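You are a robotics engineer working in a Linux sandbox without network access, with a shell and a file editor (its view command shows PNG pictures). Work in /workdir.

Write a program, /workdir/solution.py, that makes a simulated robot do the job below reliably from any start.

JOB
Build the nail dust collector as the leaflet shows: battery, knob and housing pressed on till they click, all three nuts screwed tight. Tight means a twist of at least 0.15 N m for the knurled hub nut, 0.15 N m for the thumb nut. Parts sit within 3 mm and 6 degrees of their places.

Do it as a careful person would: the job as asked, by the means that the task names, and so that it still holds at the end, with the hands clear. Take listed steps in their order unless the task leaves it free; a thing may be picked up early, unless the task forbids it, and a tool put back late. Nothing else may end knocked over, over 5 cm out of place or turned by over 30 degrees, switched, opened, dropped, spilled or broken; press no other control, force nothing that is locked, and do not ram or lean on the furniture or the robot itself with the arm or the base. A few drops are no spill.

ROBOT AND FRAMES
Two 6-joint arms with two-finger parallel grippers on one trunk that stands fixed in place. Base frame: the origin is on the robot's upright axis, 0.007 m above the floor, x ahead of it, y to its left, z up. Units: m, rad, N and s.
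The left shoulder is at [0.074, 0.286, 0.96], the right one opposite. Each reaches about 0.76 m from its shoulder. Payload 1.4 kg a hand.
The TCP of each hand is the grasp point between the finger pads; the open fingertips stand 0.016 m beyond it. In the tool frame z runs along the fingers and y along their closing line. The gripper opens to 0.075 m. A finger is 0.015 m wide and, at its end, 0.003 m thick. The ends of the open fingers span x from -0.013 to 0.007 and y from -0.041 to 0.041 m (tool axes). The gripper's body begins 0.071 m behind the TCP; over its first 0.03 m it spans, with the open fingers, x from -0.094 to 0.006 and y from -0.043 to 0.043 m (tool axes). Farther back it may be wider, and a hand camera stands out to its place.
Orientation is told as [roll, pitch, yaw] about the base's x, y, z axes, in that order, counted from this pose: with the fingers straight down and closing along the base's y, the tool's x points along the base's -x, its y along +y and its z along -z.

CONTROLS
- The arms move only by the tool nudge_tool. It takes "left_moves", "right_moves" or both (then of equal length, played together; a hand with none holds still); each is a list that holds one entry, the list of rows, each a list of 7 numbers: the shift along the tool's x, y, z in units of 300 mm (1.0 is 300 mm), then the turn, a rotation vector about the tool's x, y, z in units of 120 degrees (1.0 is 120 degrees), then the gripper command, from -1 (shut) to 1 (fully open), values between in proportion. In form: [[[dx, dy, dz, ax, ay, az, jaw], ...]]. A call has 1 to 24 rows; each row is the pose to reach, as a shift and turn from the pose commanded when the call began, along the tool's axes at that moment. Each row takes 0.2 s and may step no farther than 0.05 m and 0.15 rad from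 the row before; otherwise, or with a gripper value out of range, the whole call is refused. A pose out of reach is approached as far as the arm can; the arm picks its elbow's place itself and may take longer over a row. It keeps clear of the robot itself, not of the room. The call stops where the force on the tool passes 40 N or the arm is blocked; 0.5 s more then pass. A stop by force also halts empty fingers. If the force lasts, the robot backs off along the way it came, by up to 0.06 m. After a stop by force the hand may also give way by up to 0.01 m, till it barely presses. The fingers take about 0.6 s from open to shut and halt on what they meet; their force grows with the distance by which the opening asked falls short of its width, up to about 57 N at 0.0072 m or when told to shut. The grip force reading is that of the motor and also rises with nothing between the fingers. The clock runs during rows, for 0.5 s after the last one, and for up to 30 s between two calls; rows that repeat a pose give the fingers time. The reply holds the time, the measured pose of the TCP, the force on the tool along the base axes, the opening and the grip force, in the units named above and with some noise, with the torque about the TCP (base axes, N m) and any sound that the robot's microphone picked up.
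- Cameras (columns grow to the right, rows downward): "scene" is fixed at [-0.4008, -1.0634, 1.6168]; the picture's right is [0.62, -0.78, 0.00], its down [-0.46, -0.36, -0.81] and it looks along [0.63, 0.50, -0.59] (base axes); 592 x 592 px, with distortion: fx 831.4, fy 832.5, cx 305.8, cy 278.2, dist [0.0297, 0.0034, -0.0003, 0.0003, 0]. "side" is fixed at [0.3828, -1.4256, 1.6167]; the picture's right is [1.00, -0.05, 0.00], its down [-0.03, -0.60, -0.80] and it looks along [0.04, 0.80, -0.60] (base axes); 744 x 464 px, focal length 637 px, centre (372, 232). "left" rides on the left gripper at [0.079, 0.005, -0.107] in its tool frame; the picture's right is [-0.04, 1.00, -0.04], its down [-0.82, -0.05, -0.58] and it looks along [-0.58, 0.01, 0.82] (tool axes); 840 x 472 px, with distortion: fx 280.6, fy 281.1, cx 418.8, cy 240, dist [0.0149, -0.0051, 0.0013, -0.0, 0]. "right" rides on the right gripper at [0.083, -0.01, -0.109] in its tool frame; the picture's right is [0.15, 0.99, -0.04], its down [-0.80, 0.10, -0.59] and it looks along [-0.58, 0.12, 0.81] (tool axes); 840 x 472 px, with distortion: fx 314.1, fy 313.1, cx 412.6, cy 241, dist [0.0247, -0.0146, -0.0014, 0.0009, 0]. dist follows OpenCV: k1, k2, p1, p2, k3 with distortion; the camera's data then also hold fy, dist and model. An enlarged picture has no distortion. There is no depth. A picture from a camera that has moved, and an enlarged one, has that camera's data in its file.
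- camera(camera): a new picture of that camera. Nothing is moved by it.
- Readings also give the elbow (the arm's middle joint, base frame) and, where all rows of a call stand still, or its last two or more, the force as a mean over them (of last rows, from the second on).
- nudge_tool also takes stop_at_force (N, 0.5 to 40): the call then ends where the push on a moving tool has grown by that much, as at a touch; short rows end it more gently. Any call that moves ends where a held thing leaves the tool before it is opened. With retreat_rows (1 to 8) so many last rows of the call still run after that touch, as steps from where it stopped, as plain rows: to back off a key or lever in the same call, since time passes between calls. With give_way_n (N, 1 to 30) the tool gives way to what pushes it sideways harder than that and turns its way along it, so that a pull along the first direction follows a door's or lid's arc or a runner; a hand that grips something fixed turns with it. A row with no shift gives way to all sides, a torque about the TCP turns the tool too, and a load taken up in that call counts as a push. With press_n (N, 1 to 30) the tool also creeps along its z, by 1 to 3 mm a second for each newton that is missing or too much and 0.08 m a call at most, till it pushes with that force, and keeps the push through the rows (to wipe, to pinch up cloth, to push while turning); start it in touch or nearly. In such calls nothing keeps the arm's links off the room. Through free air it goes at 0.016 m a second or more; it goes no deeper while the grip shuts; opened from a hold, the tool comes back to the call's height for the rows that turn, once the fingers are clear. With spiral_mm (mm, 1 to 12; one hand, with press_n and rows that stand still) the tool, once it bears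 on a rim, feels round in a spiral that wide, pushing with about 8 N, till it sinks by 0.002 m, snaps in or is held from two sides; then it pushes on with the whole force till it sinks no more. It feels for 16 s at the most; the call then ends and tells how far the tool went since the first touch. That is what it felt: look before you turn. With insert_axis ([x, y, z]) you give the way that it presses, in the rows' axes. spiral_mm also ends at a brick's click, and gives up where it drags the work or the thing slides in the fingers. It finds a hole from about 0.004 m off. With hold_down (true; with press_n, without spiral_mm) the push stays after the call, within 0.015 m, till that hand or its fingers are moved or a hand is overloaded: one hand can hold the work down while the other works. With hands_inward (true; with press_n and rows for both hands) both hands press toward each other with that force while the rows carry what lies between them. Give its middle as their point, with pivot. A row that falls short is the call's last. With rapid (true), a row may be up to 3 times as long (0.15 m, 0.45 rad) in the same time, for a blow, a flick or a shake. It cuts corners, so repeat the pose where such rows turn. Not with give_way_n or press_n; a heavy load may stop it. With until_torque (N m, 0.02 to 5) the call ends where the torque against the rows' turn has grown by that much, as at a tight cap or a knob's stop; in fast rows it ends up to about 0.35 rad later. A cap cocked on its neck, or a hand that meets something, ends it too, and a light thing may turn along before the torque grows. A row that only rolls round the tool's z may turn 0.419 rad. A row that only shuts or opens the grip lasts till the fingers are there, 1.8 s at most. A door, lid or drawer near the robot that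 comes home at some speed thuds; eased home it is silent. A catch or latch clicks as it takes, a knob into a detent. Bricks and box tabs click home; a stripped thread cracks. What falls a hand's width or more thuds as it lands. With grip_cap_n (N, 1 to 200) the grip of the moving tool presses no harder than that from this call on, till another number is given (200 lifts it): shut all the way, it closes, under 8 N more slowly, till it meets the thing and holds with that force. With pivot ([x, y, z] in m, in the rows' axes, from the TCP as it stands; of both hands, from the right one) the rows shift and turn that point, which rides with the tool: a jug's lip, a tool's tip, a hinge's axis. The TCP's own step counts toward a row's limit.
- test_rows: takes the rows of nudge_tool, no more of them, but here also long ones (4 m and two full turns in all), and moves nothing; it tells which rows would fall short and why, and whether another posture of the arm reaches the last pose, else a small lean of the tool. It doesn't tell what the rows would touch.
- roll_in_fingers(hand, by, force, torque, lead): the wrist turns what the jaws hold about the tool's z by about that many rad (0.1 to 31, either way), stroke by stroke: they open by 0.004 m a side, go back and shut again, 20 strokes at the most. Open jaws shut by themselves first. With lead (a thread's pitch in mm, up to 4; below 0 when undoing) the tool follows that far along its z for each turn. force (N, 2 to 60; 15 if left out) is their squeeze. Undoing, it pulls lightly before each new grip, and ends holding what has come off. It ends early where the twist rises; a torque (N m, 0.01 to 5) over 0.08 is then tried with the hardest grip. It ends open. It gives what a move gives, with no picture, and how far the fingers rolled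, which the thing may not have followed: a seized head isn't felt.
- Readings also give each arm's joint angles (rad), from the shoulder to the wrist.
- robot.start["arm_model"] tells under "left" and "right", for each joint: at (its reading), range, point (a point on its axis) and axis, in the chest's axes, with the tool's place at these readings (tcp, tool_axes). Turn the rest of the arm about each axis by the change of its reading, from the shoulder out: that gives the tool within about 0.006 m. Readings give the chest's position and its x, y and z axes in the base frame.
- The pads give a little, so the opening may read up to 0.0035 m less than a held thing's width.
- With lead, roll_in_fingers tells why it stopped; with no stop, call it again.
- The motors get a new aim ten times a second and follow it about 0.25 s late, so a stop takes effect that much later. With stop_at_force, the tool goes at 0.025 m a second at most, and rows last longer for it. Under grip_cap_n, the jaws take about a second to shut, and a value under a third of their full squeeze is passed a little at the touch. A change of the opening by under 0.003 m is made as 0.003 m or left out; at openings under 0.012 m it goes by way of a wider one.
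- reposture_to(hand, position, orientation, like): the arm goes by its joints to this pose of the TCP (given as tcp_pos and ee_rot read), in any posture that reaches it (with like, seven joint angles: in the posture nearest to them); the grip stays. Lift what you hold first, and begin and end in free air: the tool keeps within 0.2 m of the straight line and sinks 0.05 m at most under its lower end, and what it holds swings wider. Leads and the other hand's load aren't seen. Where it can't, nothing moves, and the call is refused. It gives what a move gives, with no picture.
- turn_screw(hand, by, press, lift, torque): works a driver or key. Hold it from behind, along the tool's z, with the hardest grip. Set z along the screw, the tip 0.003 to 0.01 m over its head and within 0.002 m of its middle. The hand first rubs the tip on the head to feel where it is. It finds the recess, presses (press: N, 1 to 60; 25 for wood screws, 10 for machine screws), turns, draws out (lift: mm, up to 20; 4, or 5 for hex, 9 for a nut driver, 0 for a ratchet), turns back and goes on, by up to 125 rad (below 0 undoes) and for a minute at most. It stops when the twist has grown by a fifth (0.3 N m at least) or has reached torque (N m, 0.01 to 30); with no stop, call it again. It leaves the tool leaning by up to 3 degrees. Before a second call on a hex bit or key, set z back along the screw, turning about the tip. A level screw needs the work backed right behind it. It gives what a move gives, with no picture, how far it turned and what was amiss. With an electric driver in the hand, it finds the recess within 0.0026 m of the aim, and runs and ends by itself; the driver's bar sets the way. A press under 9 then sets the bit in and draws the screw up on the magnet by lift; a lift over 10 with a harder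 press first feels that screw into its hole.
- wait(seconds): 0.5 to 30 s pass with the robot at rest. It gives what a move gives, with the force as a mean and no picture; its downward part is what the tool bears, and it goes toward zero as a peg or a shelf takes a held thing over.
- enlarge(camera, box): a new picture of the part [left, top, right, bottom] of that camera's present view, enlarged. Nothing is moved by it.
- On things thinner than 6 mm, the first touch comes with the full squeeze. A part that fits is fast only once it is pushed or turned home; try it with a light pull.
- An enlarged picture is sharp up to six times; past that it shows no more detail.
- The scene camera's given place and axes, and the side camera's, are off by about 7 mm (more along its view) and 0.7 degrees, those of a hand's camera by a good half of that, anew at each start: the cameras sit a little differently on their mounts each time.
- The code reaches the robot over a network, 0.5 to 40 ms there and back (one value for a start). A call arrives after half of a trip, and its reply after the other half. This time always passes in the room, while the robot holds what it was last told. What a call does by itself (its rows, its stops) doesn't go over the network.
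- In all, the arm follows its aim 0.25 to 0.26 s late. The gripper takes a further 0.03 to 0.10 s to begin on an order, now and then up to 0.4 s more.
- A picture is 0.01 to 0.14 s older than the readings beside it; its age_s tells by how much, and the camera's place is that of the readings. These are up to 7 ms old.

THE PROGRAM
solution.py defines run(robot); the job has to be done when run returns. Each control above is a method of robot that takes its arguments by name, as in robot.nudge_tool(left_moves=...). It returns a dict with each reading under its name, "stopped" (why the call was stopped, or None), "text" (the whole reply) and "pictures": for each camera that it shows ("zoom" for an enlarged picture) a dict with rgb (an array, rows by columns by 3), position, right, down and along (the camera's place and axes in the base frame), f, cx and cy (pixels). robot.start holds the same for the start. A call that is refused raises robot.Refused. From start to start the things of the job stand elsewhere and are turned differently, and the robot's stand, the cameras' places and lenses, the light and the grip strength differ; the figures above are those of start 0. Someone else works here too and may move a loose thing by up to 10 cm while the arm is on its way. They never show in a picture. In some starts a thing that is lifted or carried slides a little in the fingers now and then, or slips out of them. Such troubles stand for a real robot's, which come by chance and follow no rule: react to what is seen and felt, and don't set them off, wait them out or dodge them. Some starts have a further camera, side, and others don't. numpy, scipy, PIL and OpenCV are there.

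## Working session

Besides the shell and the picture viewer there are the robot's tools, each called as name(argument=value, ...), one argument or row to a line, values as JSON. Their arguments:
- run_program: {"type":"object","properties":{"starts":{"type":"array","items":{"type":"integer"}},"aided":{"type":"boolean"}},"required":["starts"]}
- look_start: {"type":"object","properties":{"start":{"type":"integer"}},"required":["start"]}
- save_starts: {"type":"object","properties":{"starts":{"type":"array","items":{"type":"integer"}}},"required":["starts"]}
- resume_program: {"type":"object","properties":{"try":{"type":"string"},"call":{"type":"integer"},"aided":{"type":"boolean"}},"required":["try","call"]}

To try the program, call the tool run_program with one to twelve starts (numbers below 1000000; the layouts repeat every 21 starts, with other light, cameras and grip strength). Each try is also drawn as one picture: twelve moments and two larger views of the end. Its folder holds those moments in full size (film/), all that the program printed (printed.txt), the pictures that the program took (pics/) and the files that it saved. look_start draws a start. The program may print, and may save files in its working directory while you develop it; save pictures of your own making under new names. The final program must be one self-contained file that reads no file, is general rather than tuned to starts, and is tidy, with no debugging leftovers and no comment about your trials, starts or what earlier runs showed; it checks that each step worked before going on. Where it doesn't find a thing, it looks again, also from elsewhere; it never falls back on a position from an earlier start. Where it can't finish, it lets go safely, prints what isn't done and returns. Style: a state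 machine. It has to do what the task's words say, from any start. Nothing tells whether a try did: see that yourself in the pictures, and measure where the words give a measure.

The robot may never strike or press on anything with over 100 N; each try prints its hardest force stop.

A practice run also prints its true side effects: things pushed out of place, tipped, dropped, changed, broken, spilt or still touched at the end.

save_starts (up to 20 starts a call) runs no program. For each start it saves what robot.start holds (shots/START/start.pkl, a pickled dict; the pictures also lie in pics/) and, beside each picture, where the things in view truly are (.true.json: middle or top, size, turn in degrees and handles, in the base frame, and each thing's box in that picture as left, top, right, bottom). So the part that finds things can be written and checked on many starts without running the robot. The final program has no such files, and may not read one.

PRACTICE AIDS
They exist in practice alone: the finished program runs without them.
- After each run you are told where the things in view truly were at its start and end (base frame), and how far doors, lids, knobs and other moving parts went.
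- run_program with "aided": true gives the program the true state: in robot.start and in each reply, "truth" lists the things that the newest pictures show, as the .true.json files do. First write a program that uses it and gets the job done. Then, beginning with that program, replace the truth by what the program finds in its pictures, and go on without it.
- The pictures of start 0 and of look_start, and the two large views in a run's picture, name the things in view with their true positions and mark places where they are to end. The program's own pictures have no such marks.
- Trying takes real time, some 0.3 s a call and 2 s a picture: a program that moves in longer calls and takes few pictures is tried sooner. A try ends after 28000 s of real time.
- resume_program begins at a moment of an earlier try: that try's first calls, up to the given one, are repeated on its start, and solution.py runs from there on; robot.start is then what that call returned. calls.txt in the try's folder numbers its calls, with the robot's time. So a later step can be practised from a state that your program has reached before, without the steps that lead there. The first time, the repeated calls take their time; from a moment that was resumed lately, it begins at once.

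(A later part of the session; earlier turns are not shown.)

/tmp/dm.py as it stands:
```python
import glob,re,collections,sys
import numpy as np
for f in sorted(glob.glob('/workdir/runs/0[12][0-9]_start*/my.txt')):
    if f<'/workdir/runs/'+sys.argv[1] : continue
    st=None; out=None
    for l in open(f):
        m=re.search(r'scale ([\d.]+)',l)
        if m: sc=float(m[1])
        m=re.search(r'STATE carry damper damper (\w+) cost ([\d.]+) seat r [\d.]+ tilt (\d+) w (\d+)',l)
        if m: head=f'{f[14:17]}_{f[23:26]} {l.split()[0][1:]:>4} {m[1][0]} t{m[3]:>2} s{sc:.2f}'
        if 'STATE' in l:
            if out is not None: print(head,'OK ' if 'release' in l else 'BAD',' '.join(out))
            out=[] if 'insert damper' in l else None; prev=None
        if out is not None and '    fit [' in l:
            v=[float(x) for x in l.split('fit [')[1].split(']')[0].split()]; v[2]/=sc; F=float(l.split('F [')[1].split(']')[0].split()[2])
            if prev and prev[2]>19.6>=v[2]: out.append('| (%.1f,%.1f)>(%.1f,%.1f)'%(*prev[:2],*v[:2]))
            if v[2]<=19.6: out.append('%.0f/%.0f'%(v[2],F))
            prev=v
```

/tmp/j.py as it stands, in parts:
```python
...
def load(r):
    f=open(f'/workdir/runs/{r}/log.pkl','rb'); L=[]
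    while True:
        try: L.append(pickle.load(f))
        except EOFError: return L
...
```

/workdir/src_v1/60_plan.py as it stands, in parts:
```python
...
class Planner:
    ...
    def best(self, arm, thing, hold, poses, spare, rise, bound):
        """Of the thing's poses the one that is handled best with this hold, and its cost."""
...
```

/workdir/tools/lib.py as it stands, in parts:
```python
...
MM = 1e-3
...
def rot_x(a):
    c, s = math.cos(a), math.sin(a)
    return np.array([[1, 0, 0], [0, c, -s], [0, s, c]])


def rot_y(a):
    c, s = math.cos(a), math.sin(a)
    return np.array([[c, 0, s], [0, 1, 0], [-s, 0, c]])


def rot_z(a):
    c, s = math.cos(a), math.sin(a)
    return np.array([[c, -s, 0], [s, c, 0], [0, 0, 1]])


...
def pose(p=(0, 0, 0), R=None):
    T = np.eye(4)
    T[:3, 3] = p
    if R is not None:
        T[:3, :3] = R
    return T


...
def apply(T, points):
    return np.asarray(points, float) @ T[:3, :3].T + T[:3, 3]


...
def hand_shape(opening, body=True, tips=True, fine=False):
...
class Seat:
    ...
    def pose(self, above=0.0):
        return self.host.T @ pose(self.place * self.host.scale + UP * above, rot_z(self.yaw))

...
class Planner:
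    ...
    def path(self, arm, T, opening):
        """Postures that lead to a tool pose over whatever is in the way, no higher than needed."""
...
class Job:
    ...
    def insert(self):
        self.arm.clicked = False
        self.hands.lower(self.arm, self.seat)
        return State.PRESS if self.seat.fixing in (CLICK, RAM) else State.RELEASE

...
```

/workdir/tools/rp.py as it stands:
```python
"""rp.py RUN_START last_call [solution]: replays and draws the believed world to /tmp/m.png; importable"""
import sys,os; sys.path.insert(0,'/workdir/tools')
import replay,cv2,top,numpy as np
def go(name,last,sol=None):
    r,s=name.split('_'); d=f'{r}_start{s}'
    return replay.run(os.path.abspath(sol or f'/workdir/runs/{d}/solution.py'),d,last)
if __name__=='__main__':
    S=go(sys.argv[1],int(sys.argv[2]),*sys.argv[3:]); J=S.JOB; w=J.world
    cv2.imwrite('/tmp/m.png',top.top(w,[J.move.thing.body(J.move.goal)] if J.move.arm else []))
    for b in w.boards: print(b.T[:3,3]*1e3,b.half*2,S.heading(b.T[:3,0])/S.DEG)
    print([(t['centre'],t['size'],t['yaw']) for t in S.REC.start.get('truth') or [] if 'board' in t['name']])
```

run_program(
  starts=[171,172,173,174,177,178,180,181,183,184,186,187],
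  aided=true,
)

```text
start 171: the program ran to its end; ended at 177 s after 102 calls; force stops 0; side effects: none; picture: runs/022_start171/film.png
truly, at the start (base frame, m): collector chassis middle [0.487, -0.101, 0.761], turned -106.0 degrees; fan damper middle [0.406, 0.32, 0.754], turned 113.0 degrees; fan damper middle [0.646, 0.112, 0.746], turned 78.0 degrees; fan damper middle [0.426, 0.407, 0.745], turned -28.0 degrees; fan damper middle [0.365, 0.334, 0.754], turned -177.0 degrees; fan motor middle [0.379, 0.145, 0.771], turned 79.0 degrees; impeller middle [0.502, 0.082, 0.757], turned -161.0 degrees; pleated filter middle [0.326, -0.073, 0.752], turned -102.0 degrees; top grille middle [0.461, -0.5, 0.757], turned -65.0 degrees; battery pack middle [0.214, -0.383, 0.763], turned 168.0 degrees; speed knob middle [0.338, -0.35, 0.756], turned 81.0 degrees; knurled hub nut middle [0.387, -0.29, 0.754], turned -177.0 degrees; fan housing middle [0.579, 0.219, 0.791], turned 32.0 degrees; thumb nut middle [0.281, -0.55, 0.746], turned -38.0 degrees; thumb nut middle [0.373, -0.238, 0.755], turned -83.0 degrees; filter board middle [0.384, -0.36, 0.744], turned -102.0 degrees
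truly, at the end (base frame, m): collector chassis middle [0.487, -0.101, 0.761], turned -106.0 degrees; fan damper middle [0.406, 0.32, 0.754], turned 113.0 degrees; fan damper middle [0.646, 0.112, 0.746], turned 78.0 degrees; fan damper middle [0.426, 0.407, 0.745], turned -28.0 degrees; fan damper middle [0.365, 0.334, 0.754], turned -177.0 degrees; fan motor middle [0.379, 0.145, 0.771], turned 79.0 degrees; impeller middle [0.502, 0.082, 0.757], turned -161.0 degrees; pleated filter middle [0.326, -0.073, 0.752], turned -102.0 degrees; top grille middle [0.461, -0.5, 0.757], turned -65.0 degrees; battery pack middle [0.214, -0.383, 0.763], turned 168.0 degrees; speed knob middle [0.436, -0.153, 0.78], turned 128.0 degrees; knurled hub nut middle [0.387, -0.29, 0.754], turned -177.0 degrees; fan housing middle [0.579, 0.219, 0.791], turned 32.0 degrees; thumb nut middle [0.281, -0.55, 0.746], turned -38.0 degrees; thumb nut middle [0.373, -0.238, 0.755], turned -83.0 degrees; filter board middle [0.384, -0.36, 0.744], turned -102.0 degrees
CHOOSE: no battery is in sight and in reach
CHOOSE: no battery is in sight and in reach
CHOOSE: no battery is in sight and in reach
CHOOSE: no battery is in sight and in reach
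CHOOSE: no battery is in sight and in reach
Not done: battery pressed on till it clicks; damper put in place; damper put in place; damper put in place; damper put in place; motor put in place; impeller put in place; hub nut screwed tight; housing put in place; grille used crosswise to press the housing home; filter put in place; grille put in place; thumb nut screwed tight; thumb nut screwed tight.

start 172: the program ran to its end; ended at 1182 s after 943 calls; force stops 0; side effects: none; picture: runs/022_start172/film.png
truly, at the start (base frame, m): collector chassis middle [0.467, -0.175, 0.754], turned -81.0 degrees; fan damper middle [0.348, -0.048, 0.748], turned -39.0 degrees; fan damper middle [0.272, 0.083, 0.748], turned -9.0 degrees; fan damper middle [0.321, 0.248, 0.739], turned 123.0 degrees; fan damper middle [0.28, -0.001, 0.748], turned 99.0 degrees; fan motor middle [0.305, -0.166, 0.756], turned -120.0 degrees; impeller middle [0.502, 0.01, 0.751], turned 10.0 degrees; pleated filter middle [0.524, -0.373, 0.754], turned 6.0 degrees; top grille middle [0.567, -0.52, 0.751], turned -70.0 degrees; battery pack middle [0.439, -0.394, 0.758], turned -72.0 degrees; speed knob middle [0.295, -0.464, 0.741], turned -3.0 degrees; knurled hub nut middle [0.363, -0.294, 0.74], turned 122.0 degrees; fan housing middle [0.508, 0.148, 0.784], turned 25.0 degrees; thumb nut middle [0.397, -0.666, 0.74], turned 132.0 degrees; thumb nut middle [0.528, -0.652, 0.74], turned 153.0 degrees; fan board middle [0.408, 0.078, 0.738], turned -82.0 degrees
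truly, at the end (base frame, m): collector chassis middle [0.466, -0.173, 0.754], turned -80.0 degrees; fan damper middle [0.419, -0.117, 0.75], turned -36.0 degrees; fan damper middle [0.431, -0.19, 0.75], turned -43.0 degrees; fan damper middle [0.505, -0.178, 0.75], turned 64.0 degrees; fan damper middle [0.492, -0.105, 0.75], turned 98.0 degrees; fan motor middle [0.462, -0.148, 0.777], turned -80.0 degrees; impeller middle [0.461, -0.148, 0.78], turned 9.0 degrees; pleated filter middle [0.462, -0.148, 0.816], turned 100.0 degrees; top grille middle [0.461, -0.148, 0.822], turned -80.0 degrees; battery pack middle [0.5, -0.231, 0.772], turned -80.0 degrees; speed knob middle [0.444, -0.241, 0.773], turned 35.0 degrees; knurled hub nut middle [0.462, -0.148, 0.794], turned -30.0 degrees; fan housing middle [0.462, -0.148, 0.787], turned -80.0 degrees; thumb nut middle [0.397, -0.159, 0.823], turned -20.0 degrees; thumb nut middle [0.527, -0.136, 0.824], turned 47.0 degrees; fan board middle [0.408, 0.078, 0.738], turned -82.0 degrees
CARRY: the right arm was stopped: stopped in row 8 (right hand): the held thing left the tool; the commanded pose is now the measured one
INSERT: the battery could not be lined up
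The dust collector is built.

start 173: the program ran to its end; ended at 1202 s after 948 calls; force stops 0; side effects: none; picture: runs/022_start173/film.png
truly, at the start (base frame, m): collector chassis middle [0.502, -0.073, 0.767], turned -97.0 degrees; fan damper middle [0.324, 0.218, 0.752], turned 134.0 degrees; fan damper middle [0.537, 0.378, 0.752], turned 109.0 degrees; fan damper middle [0.377, 0.271, 0.76], turned 11.0 degrees; fan damper middle [0.401, -0.021, 0.752], turned 4.0 degrees; fan motor middle [0.39, 0.077, 0.777], turned -138.0 degrees; impeller middle [0.594, 0.112, 0.764], turned -43.0 degrees; pleated filter middle [0.564, -0.301, 0.767], turned 149.0 degrees; top grille middle [0.557, -0.461, 0.764], turned 44.0 degrees; battery pack middle [0.347, -0.451, 0.771], turned -127.0 degrees; speed knob middle [0.338, -0.392, 0.763], turned -123.0 degrees; knurled hub nut middle [0.625, -0.071, 0.752], turned -79.0 degrees; fan housing middle [0.536, 0.255, 0.798], turned -172.0 degrees; thumb nut middle [0.282, -0.526, 0.753], turned 160.0 degrees; thumb nut middle [0.423, -0.55, 0.753], turned -107.0 degrees; fan board middle [0.5, 0.204, 0.751], turned -96.0 degrees
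truly, at the end (base frame, m): collector chassis middle [0.504, -0.072, 0.767], turned -99.0 degrees; fan damper middle [0.552, -0.013, 0.763], turned 89.0 degrees; fan damper middle [0.541, -0.089, 0.763], turned -48.0 degrees; fan damper middle [0.465, -0.077, 0.763], turned -16.0 degrees; fan damper middle [0.476, -0.001, 0.763], turned 20.0 degrees; fan motor middle [0.508, -0.045, 0.791], turned -98.0 degrees; impeller middle [0.509, -0.045, 0.794], turned -113.0 degrees; pleated filter middle [0.509, -0.045, 0.831], turned 82.0 degrees; top grille middle [0.509, -0.046, 0.837], turned 82.0 degrees; battery pack middle [0.519, -0.14, 0.785], turned -98.0 degrees; speed knob middle [0.461, -0.131, 0.787], turned 169.0 degrees; knurled hub nut middle [0.508, -0.045, 0.809], turned 134.0 degrees; fan housing middle [0.508, -0.045, 0.801], turned 82.0 degrees; thumb nut middle [0.441, -0.036, 0.839], turned 160.0 degrees; thumb nut middle [0.576, -0.055, 0.839], turned -164.0 degrees; filter board middle [0.467, -0.345, 0.751], turned -108.0 degrees
The dust collector is built.

start 174: the program ran to its end; ended at 1207 s after 967 calls; force stops 0; side effects: none; picture: runs/022_start174/film.png
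truly, at the start (base frame, m): collector chassis middle [0.532, -0.125, 0.77], turned -98.0 degrees; fan damper middle [0.38, 0.163, 0.755], turned 85.0 degrees; fan damper middle [0.384, -0.053, 0.755], turned -6.0 degrees; fan damper middle [0.374, 0.051, 0.755], turned -103.0 degrees; fan damper middle [0.521, 0.157, 0.762], turned 175.0 degrees; fan motor middle [0.525, 0.05, 0.779], turned -22.0 degrees; impeller middle [0.639, 0.056, 0.766], turned -129.0 degrees; pleated filter middle [0.59, -0.342, 0.769], turned 145.0 degrees; top grille middle [0.534, -0.486, 0.766], turned 111.0 degrees; battery pack middle [0.373, -0.342, 0.773], turned 171.0 degrees; speed knob middle [0.401, -0.121, 0.757], turned -21.0 degrees; knurled hub nut middle [0.405, -0.585, 0.755], turned 179.0 degrees; fan housing middle [0.684, 0.187, 0.799], turned -161.0 degrees; thumb nut middle [0.455, -0.37, 0.763], turned -72.0 degrees; thumb nut middle [0.428, -0.204, 0.756], turned -178.0 degrees; fan board middle [0.563, 0.141, 0.753], turned -98.0 degrees
truly, at the end (base frame, m): collector chassis middle [0.532, -0.124, 0.77], turned -98.0 degrees; fan damper middle [0.568, -0.141, 0.766], turned -1.0 degrees; fan damper middle [0.504, -0.056, 0.766], turned 23.0 degrees; fan damper middle [0.494, -0.13, 0.766], turned -133.0 degrees; fan damper middle [0.578, -0.067, 0.766], turned 150.0 degrees; fan motor middle [0.536, -0.098, 0.793], turned -8.0 degrees; impeller middle [0.536, -0.099, 0.796], turned -174.0 degrees; pleated filter middle [0.536, -0.099, 0.832], turned -98.0 degrees; top grille middle [0.537, -0.099, 0.838], turned 82.0 degrees; battery pack middle [0.548, -0.19, 0.787], turned 82.0 degrees; speed knob middle [0.49, -0.182, 0.789], turned -13.0 degrees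; knurled hub nut middle [0.536, -0.098, 0.81], turned -166.0 degrees; fan housing middle [0.536, -0.099, 0.803], turned -97.0 degrees; thumb nut middle [0.602, -0.107, 0.84], turned -90.0 degrees; thumb nut middle [0.471, -0.09, 0.84], turned 146.0 degrees; filter board middle [0.512, -0.393, 0.753], turned -94.0 degrees
GRASP: the housing is not where it was expected
The dust collector is built.

start 177: the program ran to its end; ended at 448 s after 374 calls; force stops 0; side effects: none; picture: runs/022_start177/film.png
truly, at the start (base frame, m): collector chassis middle [0.535, -0.074, 0.76], turned -88.0 degrees; fan damper middle [0.479, 0.384, 0.744], turned 44.0 degrees; fan damper middle [0.56, 0.353, 0.744], turned -161.0 degrees; fan damper middle [0.381, 0.165, 0.744], turned 59.0 degrees; fan damper middle [0.653, -0.023, 0.744], turned -109.0 degrees; fan motor middle [0.486, 0.13, 0.769], turned -21.0 degrees; impeller middle [0.642, 0.08, 0.756], turned -135.0 degrees; pleated filter middle [0.553, -0.337, 0.76], turned 95.0 degrees; top grille middle [0.525, -0.481, 0.756], turned -112.0 degrees; battery pack middle [0.432, -0.236, 0.755], turned -10.0 degrees; speed knob middle [0.438, 0.018, 0.747], turned 24.0 degrees; knurled hub nut middle [0.371, -0.264, 0.745], turned 51.0 degrees; fan housing middle [0.617, 0.244, 0.789], turned -165.0 degrees; thumb nut middle [0.437, -0.172, 0.745], turned 39.0 degrees; thumb nut middle [0.378, -0.344, 0.754], turned -86.0 degrees; fan board middle [0.556, 0.188, 0.743], turned -93.0 degrees
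truly, at the end (base frame, m): collector chassis middle [0.535, -0.074, 0.76], turned -88.0 degrees; fan damper middle [0.499, -0.087, 0.756], turned -12.0 degrees; fan damper middle [0.511, -0.104, 0.756], turned -163.0 degrees; fan damper middle [0.496, -0.013, 0.756], turned 33.0 degrees; fan damper middle [0.57, -0.01, 0.756], turned -55.0 degrees; fan motor middle [0.486, 0.13, 0.769], turned -21.0 degrees; impeller middle [0.642, 0.08, 0.756], turned -135.0 degrees; pleated filter middle [0.553, -0.337, 0.76], turned 95.0 degrees; top grille middle [0.525, -0.481, 0.756], turned -112.0 degrees; battery pack middle [0.562, -0.136, 0.778], turned 92.0 degrees; speed knob middle [0.504, -0.139, 0.779], turned 36.0 degrees; knurled hub nut middle [0.371, -0.264, 0.745], turned 51.0 degrees; fan housing middle [0.617, 0.244, 0.789], turned -165.0 degrees; thumb nut middle [0.437, -0.172, 0.745], turned 39.0 degrees; thumb nut middle [0.378, -0.344, 0.754], turned -86.0 degrees; filter board middle [0.489, -0.406, 0.743], turned -87.0 degrees
GRASP: the damper is not where it was expected
INSERT: the damper is not where it was expected
CHOOSE: no damper is in sight and in reach
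CHOOSE: no damper is in sight and in reach
CHOOSE: no damper is in sight and in reach
CHOOSE: no damper is in sight and in reach
CHOOSE: no damper is in sight and in reach
Not done: damper put in place; motor put in place; impeller put in place; hub nut screwed tight; housing put in place; grille used crosswise to press the housing home; filter put in place; grille put in place; thumb nut screwed tight; thumb nut screwed tight.

start 178: the program ran to its end; ended at 1726 s after 1281 calls; force stops 0; side effects: none; picture: runs/022_start178/film.png
truly, at the start (base frame, m): collector chassis middle [0.561, -0.099, 0.769], turned -79.0 degrees; fan damper middle [0.35, 0.127, 0.761], turned 117.0 degrees; fan damper middle [0.317, 0.209, 0.761], turned 166.0 degrees; fan damper middle [0.393, 0.234, 0.761], turned -152.0 degrees; fan damper middle [0.453, 0.054, 0.761], turned -109.0 degrees; fan motor middle [0.431, -0.123, 0.77], turned 92.0 degrees; impeller middle [0.497, 0.108, 0.764], turned -131.0 degrees; pleated filter middle [0.572, -0.3, 0.768], turned 41.0 degrees; top grille middle [0.681, -0.494, 0.763], turned -7.0 degrees; battery pack middle [0.429, -0.287, 0.772], turned 20.0 degrees; speed knob middle [0.734, -0.324, 0.756], turned 129.0 degrees; knurled hub nut middle [0.451, -0.603, 0.754], turned -62.0 degrees; fan housing middle [0.506, 0.247, 0.798], turned 88.0 degrees; thumb nut middle [0.544, -0.516, 0.759], turned -85.0 degrees; thumb nut middle [0.491, -0.462, 0.762], turned -76.0 degrees; fan board middle [0.464, 0.163, 0.752], turned -75.0 degrees
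truly, at the end (base frame, m): collector chassis middle [0.453, -0.11, 0.769], turned -76.0 degrees; fan damper middle [0.474, -0.038, 0.765], turned 46.0 degrees; fan damper middle [0.419, -0.131, 0.765], turned 138.0 degrees; fan damper middle [0.493, -0.112, 0.765], turned 160.0 degrees; fan damper middle [0.401, -0.057, 0.765], turned -126.0 degrees; fan motor middle [0.447, -0.085, 0.792], turned 104.0 degrees; impeller middle [0.447, -0.085, 0.795], turned -167.0 degrees; pleated filter middle [0.447, -0.085, 0.832], turned 103.0 degrees; top grille middle [0.445, -0.085, 0.838], turned 103.0 degrees; battery pack middle [0.492, -0.167, 0.786], turned -76.0 degrees; speed knob middle [0.435, -0.181, 0.788], turned -152.0 degrees; knurled hub nut middle [0.447, -0.085, 0.81], turned -126.0 degrees; fan housing middle [0.446, -0.084, 0.802], turned 103.0 degrees; thumb nut middle [0.381, -0.1, 0.84], turned -105.0 degrees; thumb nut middle [0.512, -0.069, 0.84], turned -156.0 degrees; fan board middle [0.464, 0.163, 0.752], turned -75.0 degrees
INSERT: the damper is not where it was expected
GRASP: the damper is not where it was expected
GRASP: the right arm was stopped: stopped in row 3 (right hand): the held thing left the tool; the commanded pose is now the measured one
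SCREW: the thumb nut is not where it was expected
SCREW: the thumb nut is not where it was expected
SCREW: the thumb nut is not where it was expected
The dust collector is built.

start 180: the program ran to its end; ended at 1256 s after 936 calls; force stops 0; side effects: none; picture: runs/022_start180/film.png
truly, at the start (base frame, m): collector chassis middle [0.506, -0.332, 0.764], turned -105.0 degrees; fan damper middle [0.578, 0.182, 0.748], turned 89.0 degrees; fan damper middle [0.38, -0.126, 0.756], turned 159.0 degrees; fan damper middle [0.505, 0.16, 0.748], turned 68.0 degrees; fan damper middle [0.635, -0.277, 0.748], turned 76.0 degrees; fan motor middle [0.48, -0.114, 0.774], turned -68.0 degrees; impeller middle [0.347, -0.322, 0.751], turned 152.0 degrees; pleated filter middle [0.485, -0.526, 0.763], turned -118.0 degrees; top grille middle [0.476, -0.698, 0.759], turned -53.0 degrees; battery pack middle [0.338, -0.439, 0.767], turned 86.0 degrees; speed knob middle [0.281, -0.753, 0.75], turned 86.0 degrees; knurled hub nut middle [0.302, -0.471, 0.756], turned -58.0 degrees; fan housing middle [0.561, 0.004, 0.795], turned -126.0 degrees; thumb nut middle [0.266, -0.406, 0.749], turned 59.0 degrees; thumb nut middle [0.225, -0.736, 0.749], turned -97.0 degrees; filter board middle [0.397, -0.586, 0.746], turned -108.0 degrees
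truly, at the end (base frame, m): collector chassis middle [0.507, -0.331, 0.764], turned -106.0 degrees; fan damper middle [0.542, -0.354, 0.759], turned 48.0 degrees; fan damper middle [0.564, -0.278, 0.759], turned 156.0 degrees; fan damper middle [0.465, -0.332, 0.759], turned -69.0 degrees; fan damper middle [0.487, -0.256, 0.759], turned 106.0 degrees; fan motor middle [0.514, -0.305, 0.788], turned -15.0 degrees; impeller middle [0.515, -0.305, 0.791], turned 149.0 degrees; pleated filter middle [0.515, -0.306, 0.829], turned -106.0 degrees; top grille middle [0.515, -0.304, 0.836], turned 75.0 degrees; battery pack middle [0.513, -0.403, 0.782], turned -106.0 degrees; speed knob middle [0.454, -0.386, 0.784], turned 117.0 degrees; knurled hub nut middle [0.514, -0.305, 0.806], turned 82.0 degrees; fan housing middle [0.514, -0.305, 0.799], turned -106.0 degrees; thumb nut middle [0.447, -0.286, 0.838], turned -143.0 degrees; thumb nut middle [0.582, -0.324, 0.838], turned 83.0 degrees; filter board middle [0.397, -0.586, 0.746], turned -108.0 degrees
APPROACH: the damper is not where it was expected
GRASP: no way to go on with this part
GRASP: the right arm was stopped: stopped in row 3 (right hand): the held thing left the tool; the commanded pose is now the measured one
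The dust collector is built.

start 181: the program ran to its end; ended at 1511 s after 1209 calls; force stops 0; side effects: none; picture: runs/022_start181/film.png
truly, at the start (base frame, m): collector chassis middle [0.508, -0.253, 0.755], turned -107.0 degrees; fan damper middle [0.368, 0.06, 0.738], turned 116.0 degrees; fan damper middle [0.342, -0.009, 0.738], turned -50.0 degrees; fan damper middle [0.35, -0.184, 0.738], turned 46.0 degrees; fan damper middle [0.35, -0.224, 0.738], turned 171.0 degrees; fan motor middle [0.491, -0.029, 0.765], turned -114.0 degrees; impeller middle [0.605, -0.054, 0.75], turned 140.0 degrees; pleated filter middle [0.465, -0.452, 0.754], turned 92.0 degrees; top grille middle [0.517, -0.614, 0.75], turned 58.0 degrees; battery pack middle [0.37, -0.449, 0.758], turned -41.0 degrees; speed knob middle [0.293, -0.494, 0.749], turned -56.0 degrees; knurled hub nut middle [0.259, -0.508, 0.739], turned -141.0 degrees; fan housing middle [0.6, 0.081, 0.787], turned 77.0 degrees; thumb nut middle [0.381, -0.251, 0.739], turned 160.0 degrees; thumb nut middle [0.313, -0.578, 0.748], turned 22.0 degrees; filter board middle [0.425, -0.535, 0.737], turned -89.0 degrees
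truly, at the end (base frame, m): collector chassis middle [0.509, -0.252, 0.755], turned -107.0 degrees; fan damper middle [0.544, -0.276, 0.75], turned 64.0 degrees; fan damper middle [0.465, -0.252, 0.75], turned -84.0 degrees; fan damper middle [0.49, -0.173, 0.75], turned 80.0 degrees; fan damper middle [0.568, -0.196, 0.75], turned 171.0 degrees; fan motor middle [0.517, -0.224, 0.78], turned -106.0 degrees; impeller middle [0.517, -0.224, 0.784], turned 126.0 degrees; pleated filter middle [0.517, -0.224, 0.823], turned 74.0 degrees; top grille middle [0.518, -0.224, 0.83], turned 73.0 degrees; battery pack middle [0.514, -0.326, 0.774], turned 73.0 degrees; speed knob middle [0.453, -0.308, 0.776], turned 19.0 degrees; knurled hub nut middle [0.517, -0.224, 0.799], turned -172.0 degrees; fan housing middle [0.517, -0.224, 0.791], turned 73.0 degrees; thumb nut middle [0.447, -0.203, 0.832], turned 63.0 degrees; thumb nut middle [0.587, -0.245, 0.832], turned -36.0 degrees; filter board middle [0.425, -0.535, 0.737], turned -89.0 degrees
INSERT: the battery could not be lined up
INSERT: the battery could not be lined up
INSERT: the battery did not go into its seat
CARRY: the right arm was stopped: stopped in row 7 (right hand): the held thing left the tool; the commanded pose is now the measured one
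The dust collector is built.

start 183: the program ran to its end; ended at 1226 s after 984 calls; force stops 0; side effects: none; picture: runs/022_start183/film.png
truly, at the start (base frame, m): collector chassis middle [0.5, 0.011, 0.755], turned -85.0 degrees; fan damper middle [0.268, 0.322, 0.74], turned -145.0 degrees; fan damper middle [0.293, 0.259, 0.74], turned 142.0 degrees; fan damper middle [0.37, 0.279, 0.747], turned 82.0 degrees; fan damper middle [0.335, -0.076, 0.74], turned 82.0 degrees; fan motor middle [0.333, 0.158, 0.765], turned 108.0 degrees; impeller middle [0.519, 0.174, 0.751], turned -44.0 degrees; pleated filter middle [0.521, -0.176, 0.754], turned 35.0 degrees; top grille middle [0.583, -0.322, 0.751], turned -163.0 degrees; battery pack middle [0.379, -0.02, 0.751], turned -165.0 degrees; speed knob middle [0.338, -0.251, 0.742], turned -120.0 degrees; knurled hub nut middle [0.362, -0.45, 0.74], turned 9.0 degrees; fan housing middle [0.509, 0.329, 0.785], turned -77.0 degrees; thumb nut middle [0.379, -0.321, 0.748], turned -85.0 degrees; thumb nut middle [0.332, -0.204, 0.74], turned 41.0 degrees; fan board middle [0.45, 0.275, 0.738], turned -90.0 degrees
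truly, at the end (base frame, m): collector chassis middle [0.497, 0.014, 0.755], turned -83.0 degrees; fan damper middle [0.537, 0.007, 0.751], turned 127.0 degrees; fan damper middle [0.46, -0.003, 0.751], turned -141.0 degrees; fan damper middle [0.528, 0.084, 0.751], turned 79.0 degrees; fan damper middle [0.451, 0.074, 0.751], turned 90.0 degrees; fan motor middle [0.494, 0.04, 0.779], turned 98.0 degrees; impeller middle [0.494, 0.04, 0.783], turned -53.0 degrees; pleated filter middle [0.494, 0.041, 0.82], turned 97.0 degrees; top grille middle [0.493, 0.041, 0.826], turned -82.0 degrees; battery pack middle [0.53, -0.049, 0.774], turned -83.0 degrees; speed knob middle [0.471, -0.056, 0.775], turned -81.0 degrees; knurled hub nut middle [0.494, 0.04, 0.797], turned 19.0 degrees; fan housing middle [0.494, 0.041, 0.79], turned -82.0 degrees; thumb nut middle [0.426, 0.032, 0.828], turned -130.0 degrees; thumb nut middle [0.562, 0.05, 0.828], turned -4.0 degrees; fan board middle [0.45, 0.275, 0.738], turned -90.0 degrees
CARRY: the right arm was stopped: stopped in row 4 (right hand): the held thing left the tool; the commanded pose is now the measured one
The dust collector is built.

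start 184: the program ran to its end; ended at 1367 s after 1011 calls; force stops 0; side effects: none; picture: runs/022_start184/film.png
truly, at the start (base frame, m): collector chassis middle [0.495, -0.274, 0.76], turned -93.0 degrees; fan damper middle [0.585, -0.06, 0.751], turned 137.0 degrees; fan damper middle [0.436, 0.129, 0.751], turned -133.0 degrees; fan damper middle [0.551, 0.2, 0.743], turned -61.0 degrees; fan damper middle [0.623, -0.252, 0.743], turned -112.0 degrees; fan motor middle [0.348, -0.293, 0.761], turned -6.0 degrees; impeller middle [0.369, -0.147, 0.747], turned -97.0 degrees; pleated filter middle [0.486, -0.479, 0.759], turned 96.0 degrees; top grille middle [0.491, -0.643, 0.755], turned -12.0 degrees; battery pack middle [0.396, -0.458, 0.763], turned 155.0 degrees; speed knob middle [0.596, -0.529, 0.746], turned -9.0 degrees; knurled hub nut middle [0.27, -0.67, 0.744], turned 34.0 degrees; fan housing middle [0.627, 0.037, 0.79], turned -128.0 degrees; thumb nut middle [0.273, -0.516, 0.744], turned 28.0 degrees; thumb nut middle [0.38, -0.585, 0.752], turned 145.0 degrees; filter board middle [0.428, -0.559, 0.742], turned -90.0 degrees
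truly, at the end (base frame, m): collector chassis middle [0.495, -0.274, 0.76], turned -94.0 degrees; fan damper middle [0.539, -0.209, 0.755], turned 100.0 degrees; fan damper middle [0.455, -0.283, 0.755], turned -146.0 degrees; fan damper middle [0.534, -0.288, 0.755], turned -132.0 degrees; fan damper middle [0.46, -0.204, 0.755], turned -101.0 degrees; fan motor middle [0.497, -0.246, 0.784], turned -3.0 degrees; impeller middle [0.498, -0.246, 0.787], turned -109.0 degrees; pleated filter middle [0.497, -0.247, 0.825], turned 87.0 degrees; top grille middle [0.496, -0.247, 0.832], turned 86.0 degrees; battery pack middle [0.517, -0.342, 0.778], turned -94.0 degrees; speed knob middle [0.456, -0.338, 0.78], turned 15.0 degrees; knurled hub nut middle [0.497, -0.246, 0.802], turned 144.0 degrees; fan housing middle [0.497, -0.246, 0.794], turned -93.0 degrees; thumb nut middle [0.427, -0.242, 0.833], turned 20.0 degrees; thumb nut middle [0.567, -0.25, 0.833], turned -137.0 degrees; filter board middle [0.429, -0.559, 0.742], turned -90.0 degrees
The dust collector is built.

start 186: the program ran to its end; ended at 1014 s after 894 calls; force stops 2, the hardest at 43 N; side effects: none; picture: runs/022_start186/film.png
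truly, at the start (base frame, m): collector chassis middle [0.609, -0.088, 0.755], turned -97.0 degrees; fan damper middle [0.473, 0.191, 0.747], turned 14.0 degrees; fan damper middle [0.404, 0.092, 0.739], turned 74.0 degrees; fan damper middle [0.443, 0.241, 0.747], turned 7.0 degrees; fan damper middle [0.396, 0.013, 0.739], turned 68.0 degrees; fan motor middle [0.515, 0.099, 0.765], turned -44.0 degrees; impeller middle [0.66, 0.083, 0.751], turned -138.0 degrees; pleated filter middle [0.638, -0.293, 0.755], turned 82.0 degrees; top grille middle [0.638, -0.457, 0.751], turned -46.0 degrees; battery pack middle [0.415, -0.275, 0.756], turned 180.0 degrees; speed knob middle [0.433, -0.119, 0.742], turned -177.0 degrees; knurled hub nut middle [0.51, -0.241, 0.748], turned -156.0 degrees; fan housing middle [0.566, 0.243, 0.785], turned 102.0 degrees; thumb nut middle [0.471, -0.274, 0.748], turned -176.0 degrees; thumb nut middle [0.435, -0.552, 0.74], turned -125.0 degrees; fan board middle [0.546, 0.182, 0.738], turned -81.0 degrees
truly, at the end (base frame, m): collector chassis middle [0.499, -0.092, 0.755], turned -86.0 degrees; fan damper middle [0.462, -0.106, 0.751], turned -62.0 degrees; fan damper middle [0.534, -0.024, 0.751], turned 96.0 degrees; fan damper middle [0.539, -0.101, 0.751], turned -65.0 degrees; fan damper middle [0.457, -0.03, 0.751], turned 86.0 degrees; fan motor middle [0.498, -0.065, 0.779], turned -86.0 degrees; impeller middle [0.498, -0.065, 0.782], turned -164.0 degrees; pleated filter middle [0.639, -0.293, 0.755], turned 82.0 degrees; top grille middle [0.481, -0.403, 0.751], turned 0.0 degrees; battery pack middle [0.528, -0.156, 0.773], turned -86.0 degrees; speed knob middle [0.469, -0.159, 0.775], turned -160.0 degrees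; knurled hub nut middle [0.498, -0.065, 0.796], turned -143.0 degrees; fan housing middle [0.498, -0.065, 0.789], turned 94.0 degrees; thumb nut middle [0.471, -0.274, 0.748], turned -176.0 degrees; thumb nut middle [0.435, -0.552, 0.74], turned -125.0 degrees; fan board middle [0.546, 0.182, 0.738], turned -81.0 degrees
PRESS: the right arm was stopped: stopped in row 2 (right hand): the force on the tool passed its limit at 40 N (the readings are from after the stop); the commanded pose is now the measured one
PRESS: the right arm was stopped: stopped in row 2 (right hand): the force on the tool passed its limit at 43 N (the readings are from after the stop); the commanded pose is now the measured one
PRESS: no click was heard under the grille
PRESS: no click was heard under the grille
PRESS: no click was heard under the grille
Not done: grille used crosswise to press the housing home; filter put in place; grille put in place; thumb nut screwed tight; thumb nut screwed tight.

start 187: the program ran to its end; ended at 377 s after 383 calls; force stops 0; side effects: dust impeller is still touched; picture: runs/022_start187/film.png
truly, at the start (base frame, m): collector chassis middle [0.507, -0.207, 0.752], turned -93.0 degrees; fan damper middle [0.34, 0.068, 0.744], turned -16.0 degrees; fan damper middle [0.362, 0.105, 0.744], turned 15.0 degrees; fan damper middle [0.644, -0.12, 0.736], turned 107.0 degrees; fan damper middle [0.52, 0.247, 0.736], turned -138.0 degrees; fan motor middle [0.374, -0.274, 0.753], turned -179.0 degrees; impeller middle [0.566, -0.024, 0.747], turned 89.0 degrees; pleated filter middle [0.575, -0.395, 0.751], turned 169.0 degrees; top grille middle [0.626, -0.546, 0.747], turned -172.0 degrees; battery pack middle [0.39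, -0.432, 0.755], turned 84.0 degrees; speed knob middle [0.323, -0.447, 0.739], turned -74.0 degrees; knurled hub nut middle [0.338, -0.609, 0.737], turned 118.0 degrees; fan housing middle [0.532, 0.109, 0.781], turned -176.0 degrees; thumb nut middle [0.659, -0.265, 0.737], turned -177.0 degrees; thumb nut middle [0.486, -0.693, 0.737], turned 93.0 degrees; fan board middle [0.472, 0.05, 0.735], turned -94.0 degrees
truly, at the end (base frame, m): collector chassis middle [0.507, -0.207, 0.752], turned -93.0 degrees; fan damper middle [0.548, -0.146, 0.747], turned -24.0 degrees; fan damper middle [0.469, -0.216, 0.747], turned 13.0 degrees; fan damper middle [0.473, -0.141, 0.747], turned 140.0 degrees; fan damper middle [0.544, -0.221, 0.747], turned 53.0 degrees; fan motor middle [0.509, -0.181, 0.775], turned 177.0 degrees; impeller middle [0.565, -0.024, 0.77], turned 65.0 degrees; pleated filter middle [0.575, -0.395, 0.751], turned 169.0 degrees; top grille middle [0.626, -0.546, 0.747], turned -172.0 degrees; battery pack middle [0.528, -0.273, 0.769], turned -93.0 degrees; speed knob middle [0.469, -0.269, 0.771], turned 17.0 degrees; knurled hub nut middle [0.338, -0.609, 0.737], turned 118.0 degrees; fan housing middle [0.533, 0.109, 0.781], turned -176.0 degrees; thumb nut middle [0.659, -0.265, 0.737], turned -177.0 degrees; thumb nut middle [0.486, -0.693, 0.737], turned 93.0 degrees; fan board middle [0.472, 0.05, 0.735], turned -94.0 degrees
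GRASP: the impeller is not where it was expected
INSERT: the impeller is not where it was expected
SET_DOWN: the impeller is not where it was expected
SET_DOWN: the impeller is not where it was expected
SET_DOWN: the impeller is not where it was expected
FINISH: the impeller is not where it was expected
Not done: impeller put in place; hub nut screwed tight; housing put in place; grille used crosswise to press the housing home; filter put in place; grille put in place; thumb nut screwed tight; thumb nut screwed tight.
```

```bash
cd /workdir; python /tmp/dm.py 022 | cut -c1-150 | grep -v "OK  | [^|]*$"; python /tmp/de.py 022 | tail -7 | head -1; grep -n "STATE\|SETBACK\|exam.*battery" runs/022_start171/my.txt | cut -d: -f2- | cut -c1-150 | head -30; grep -n "impeller" runs/022_start187/my.txt | cut -d: -f2- | cut -c1-170 | sed -n 1,32p
```

```text
022_177  268 l t27 s0.93 BAD | (-0.6,0.7)>(-7.7,6.9) 18/0 17/-1
022_178  287 r t13 s0.95 BAD 
[ 0.6  0.1 -0.1  0.  13.8  0.2] [0.9 0.4 0.3 0.3 7.4 0.4]
[0 p0 0s] STATE survey knob
[20 p18 4s]     exam scene battery ok 0.75 sh 1.00 [ 217.2 -384.2  760.1] err [ 6.  -1.9  5.1] tilt 89/89
[51 p42 41s] STATE choose knob scale 0.948 cpu 21 real 105
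[51 p42 41s] STATE approach knob knob right cost 0.3 seat r 0.28 tilt 7 w 21
[55 p44 47s] STATE grasp knob
[61 p46 52s] STATE carry knob knob right cost 1.1 seat r 0.28 tilt 6 w 20
[62 p46 55s] STATE insert knob
[75 p53 63s] STATE press knob
[80 p55 67s] STATE release knob
[84 p56 70s] STATE check knob
[84 p56 70s] STATE choose battery scale 0.946 cpu 24 real 152
[84 p56 70s] SETBACK choose no battery is in sight and in reach
[84 p56 70s] STATE recover battery
[88 p56 92s] STATE choose battery scale 0.946 cpu 40 real 187
[88 p56 92s] SETBACK choose no battery is in sight and in reach
[88 p56 92s] STATE recover battery
[92 p56 114s] STATE choose battery scale 0.946 cpu 56 real 219
[92 p56 114s] SETBACK choose no battery is in sight and in reach
[92 p56 114s] STATE recover battery
[96 p56 135s] STATE choose battery scale 0.946 cpu 73 real 250
[96 p56 135s] SETBACK choose no battery is in sight and in reach
[96 p56 135s] STATE recover battery
[100 p56 156s] STATE choose battery scale 0.946 cpu 90 real 284
[100 p56 156s] SETBACK choose no battery is in sight and in reach
[100 p56 156s] STATE finish battery scale 0.946 cpu 107 real 303
[9 p7 4s]     exam side impeller ok 0.65 sh 0.77 [548.2 -23.  689.6] err [-0.7 -2.8 -5.9] tilt 1/0
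[9 p7 4s]     sight l impeller NO 0.22 sh 0.42 su 1 [0. 0. 0. 0. 0. 0.] err [-0.7 -2.8 -5.9] tilt 1/0
[9 p7 4s]     sight r impeller ok 0.83 sh 0.74 su 3 [-16.5  -4.9  10.5  31.3 -23.8  10.5] err [ 7.7  3.  -4.1] tilt 1/0
[9 p7 4s]     sight s impeller ok 0.81 sh 0.74 su 3 [-21.7   7.   -1.4  -7.6 -16.  -20.7] err [ 4.4  3.  -4.1] tilt 1/0
[9 p7 4s]     sight s impeller ok 0.78 sh 0.78 su 0 [ 0.2  0.   0.6  0.3 -0.7 -1.3] err [ 3.6  3.9 -4.3] tilt 1/0
[42 p35 33s]     sight l impeller ok 0.77 sh 0.68 su 2 [ -3.2   3.   -5.1   1.6 -11.7  -8.6] err [-6.2  2.6  2.4] tilt 1/0
[42 p35 33s]     sight r impeller ok 0.87 sh 0.74 su 9 [  2.    9.3  -2.7 -14.6  -0.3  -7.7] err [-7.1  2.7  1.3] tilt 0/0
[42 p35 33s]     sight s impeller ok 0.79 sh 0.75 su 9 [ 0.4  0.5  1.  -0.6  2.4 -3.1] err [-6.8  2.   0.9] tilt 1/0
[42 p35 33s]     sight s impeller ok 0.78 sh 0.78 su 0 [ 0.  -0.2 -0.1  0.3  0.1 -0.4] err [-7.  2.  1.] tilt 1/0
[49 p40 40s]     sight l impeller ok 0.68 sh 0.52 su 0 [-0.1  0.6  0.4 -0.7  0.7 -0.7] err [-7.   1.  -2.9] tilt 1/0
[49 p40 40s]     sight r impeller ok 0.84 sh 0.74 su 5 [ 6.1  4.9 -4.5 -7.6  1.8 -8.1] err [-6.   1.5 -2.3] tilt 0/0
[49 p40 40s]     sight s impeller ok 0.78 sh 0.75 su 6 [ 0.2  0.2  0.6  0.   1.2 -1.3] err [-5.7  1.3 -2.4] tilt 0/0
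[49 p40 40s]     sight s impeller ok 0.78 sh 0.77 su 0 [ 0.  -0.1 -0.   0.2  0.1 -0.5] err [-5.8  1.3 -2.4] tilt 0/0
[342 p156 334s] STATE choose impeller scale 0.942 cpu 45 real 580
[342 p156 334s] STATE approach impeller impeller right cost 3.4 seat r 0.57 tilt 21 w 30
[344 p157 337s]     sight r impeller ok 0.65 sh 0.73 su 12 [-6.  -1.3 -2.3 -9.1 -8.6  7.4] err [ 0.  -3.9 -1.8] tilt 0/0
[346 p158 339s]     sight r impeller ok 0.68 sh 0.71 su 1 [-0.5 -0.3 -1.5 -1.6 -3.8  2.2] err [-0.6 -4.6 -0.7] tilt 0/0
[346 p158 339s] STATE grasp impeller
[348 p159 341s]     sight r impeller ok 0.67 sh 0.67 su 0 [-0.3 -0.1  0.  -1.3 -0.7  0.9] err [-0.5 -4.6 -0.7] tilt 0/0
[352 p160 345s]     sight r impeller NO 0.13 sh 0.64 su 1 [0. 0. 0. 0. 0. 0.] err [ 2.4 -0.6 -0.8] tilt 0/0
[353 p161 345s]     sight r impeller NO 0.13 sh 0.64 su 1 [0. 0. 0. 0. 0. 0.] err [ 1.5 -0.6 -0.4] tilt 0/0
[353 p161 345s]     held impeller NO 0.04/0.67 err [ 1.5 -0.6 -0.4] tilt 0/0
[354 p162 345s]     sight r impeller NO 0.14 sh 0.69 su 3 [0. 0. 0. 0. 0. 0.] err [ 1.6 -0.5 -0.3] tilt 0/0
[354 p162 345s]     held impeller NO 0.06/0.67 err [ 1.6 -0.5 -0.3] tilt 0/0
[354 p162 345s] SETBACK grasp the impeller is not where it was expected
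[354 p162 345s] STATE recover impeller
[357 p162 349s] STATE choose impeller scale 0.942 cpu 47 real 601
[357 p162 349s] STATE carry impeller impeller right cost 1.8 seat r 0.58 tilt 24 w 28
[358 p162 352s] STATE insert impeller
[359 p163 352s]     sight r impeller NO 0.14 sh 0.64 su 0 [0. 0. 0. 0. 0. 0.] err [ 0.6 -3.4 -1.8] tilt 1/1
[359 p163 352s]     held impeller NO 0.06/0.67 err [ 0.6 -3.4 -1.8] tilt 1/1
[360 p164 352s]     sight r impeller NO 0.15 sh 0.64 su 1 [0. 0. 0. 0. 0. 0.] err [ 0.5 -3.5 -1.6] tilt 1/1
```

```bash
cd /workdir && cat > /tmp/tb.py <<'EOF'
import sys,glob; sys.path.insert(0,'/workdir/tools')
from lib import *; import rlog
np.set_printoptions(precision=3,suppress=True,linewidth=200)
for d in sorted(glob.glob('/workdir/runs/02*_start*')):
    L=rlog.load(d); best={}
    cz=L[0][2]['chest position'][2]
    for n,(name,kw,r) in enumerate(L):
        if 'time' not in r or name!='nudge_tool': continue
        side='left' if 'left_moves' in kw else 'right'
        ro,pi,ya=r[side+'_ee_rot']; H=pose(r[side+'_tcp_pos'],rot_z(ya)@rot_y(pi)@rot_x(ro)@rot_y(math.pi))
        C=apply(H,hand_shape(round(r[side+'_gripper_width']/MM)).corners); m=np.maximum(C[:,0]-.172,C[:,2]-cz); k=m.argmin()
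        ref='body' in str([v for kk,v in r.items() if 'out of reach' in kk])
        if m[k]<best.get((side,ref),(0.012+ref,))[0]: best[side,ref]=(m[k],n,C[k]-(0,0,cz),H[:3,3],H[:3,2],k)
    for k,v in best.items(): print(d[14:],k,'%.3f'%v[0],*v[1:])
EOF
python /tmp/tb.py; python tools/rp.py 022_171 84 | tail -3
```

```text
020_start129 ('right', True) -0.029 94 [ 0.124 -0.339 -0.029] [ 0.22  -0.382  0.867] [ 0.216 -0.081 -0.973] 110
020_start129 ('right', False) -0.068 232 [ 0.104 -0.385 -0.073] [ 0.208 -0.388  0.822] [ 0.214 -0.079 -0.974] 109
020_start133 ('right', False) 0.002 60 [ 0.174 -0.636 -0.053] [ 0.293 -0.653  0.811] [ 0.144 -0.018 -0.989] 106
020_start144 ('right', True) -0.027 109 [ 0.145 -0.445 -0.048] [ 0.199 -0.451  0.797] [-0.211 -0.79  -0.576] 84
020_start144 ('right', False) -0.027 111 [ 0.145 -0.445 -0.048] [ 0.199 -0.451  0.797] [-0.212 -0.79  -0.576] 84
021_start149 ('right', False) 0.000 100 [ 0.172 -0.518 -0.048] [ 0.236 -0.518  0.772] [-0.315 -0.102 -0.944] 105
021_start150 ('right', False) -0.003 97 [ 0.169 -0.405 -0.044] [ 0.22  -0.387  0.772] [-0.408  0.105 -0.907] 105
021_start150 ('left', False) -0.006 296 [ 0.166 -0.251 -0.131] [ 0.303 -0.319  0.843] [ 0.64  -0.484 -0.597] 105
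021_start155 ('right', False) -0.009 395 [ 0.163 -0.58  -0.094] [ 0.22  -0.568  0.802] [-0.089  0.092 -0.992] 85
021_start162 ('left', False) -0.015 227 [ 0.157  0.275 -0.043] [0.286 0.264 0.833] [ 0.249  0.048 -0.967] 106
021_start162 ('left', True) -0.012 218 [ 0.16   0.276 -0.107] [0.288 0.262 0.769] [ 0.243  0.042 -0.969] 106
021_start167 ('right', False) -0.002 960 [ 0.17  -0.421 -0.066] [ 0.276 -0.466  0.792] [ 0.08  -0.057 -0.995] 105
022_start172 ('right', False) 0.007 275 [ 0.179  0.013 -0.067] [0.278 0.069 0.79 ] [ 0.085  0.011 -0.996] 106
022_start180 ('right', False) 0.010 40 [ 0.182 -0.679 -0.023] [ 0.275 -0.747  0.836] [ 0.049 -0.094 -0.994] 105
022_start183 ('left', False) 0.008 273 [ 0.18   0.207 -0.127] [0.264 0.325 0.783] [ 0.205  0.43  -0.879] 106
[ 384.4 -352.3  736.2] 0.30642748207999815 -10.954859730154778
[483.5 184.7 736.2] 0.3073629124537257 -9.642142349685553
[([0.384, -0.36, 0.744], [0.308, 0.308, 0.009], -102.0)]
```

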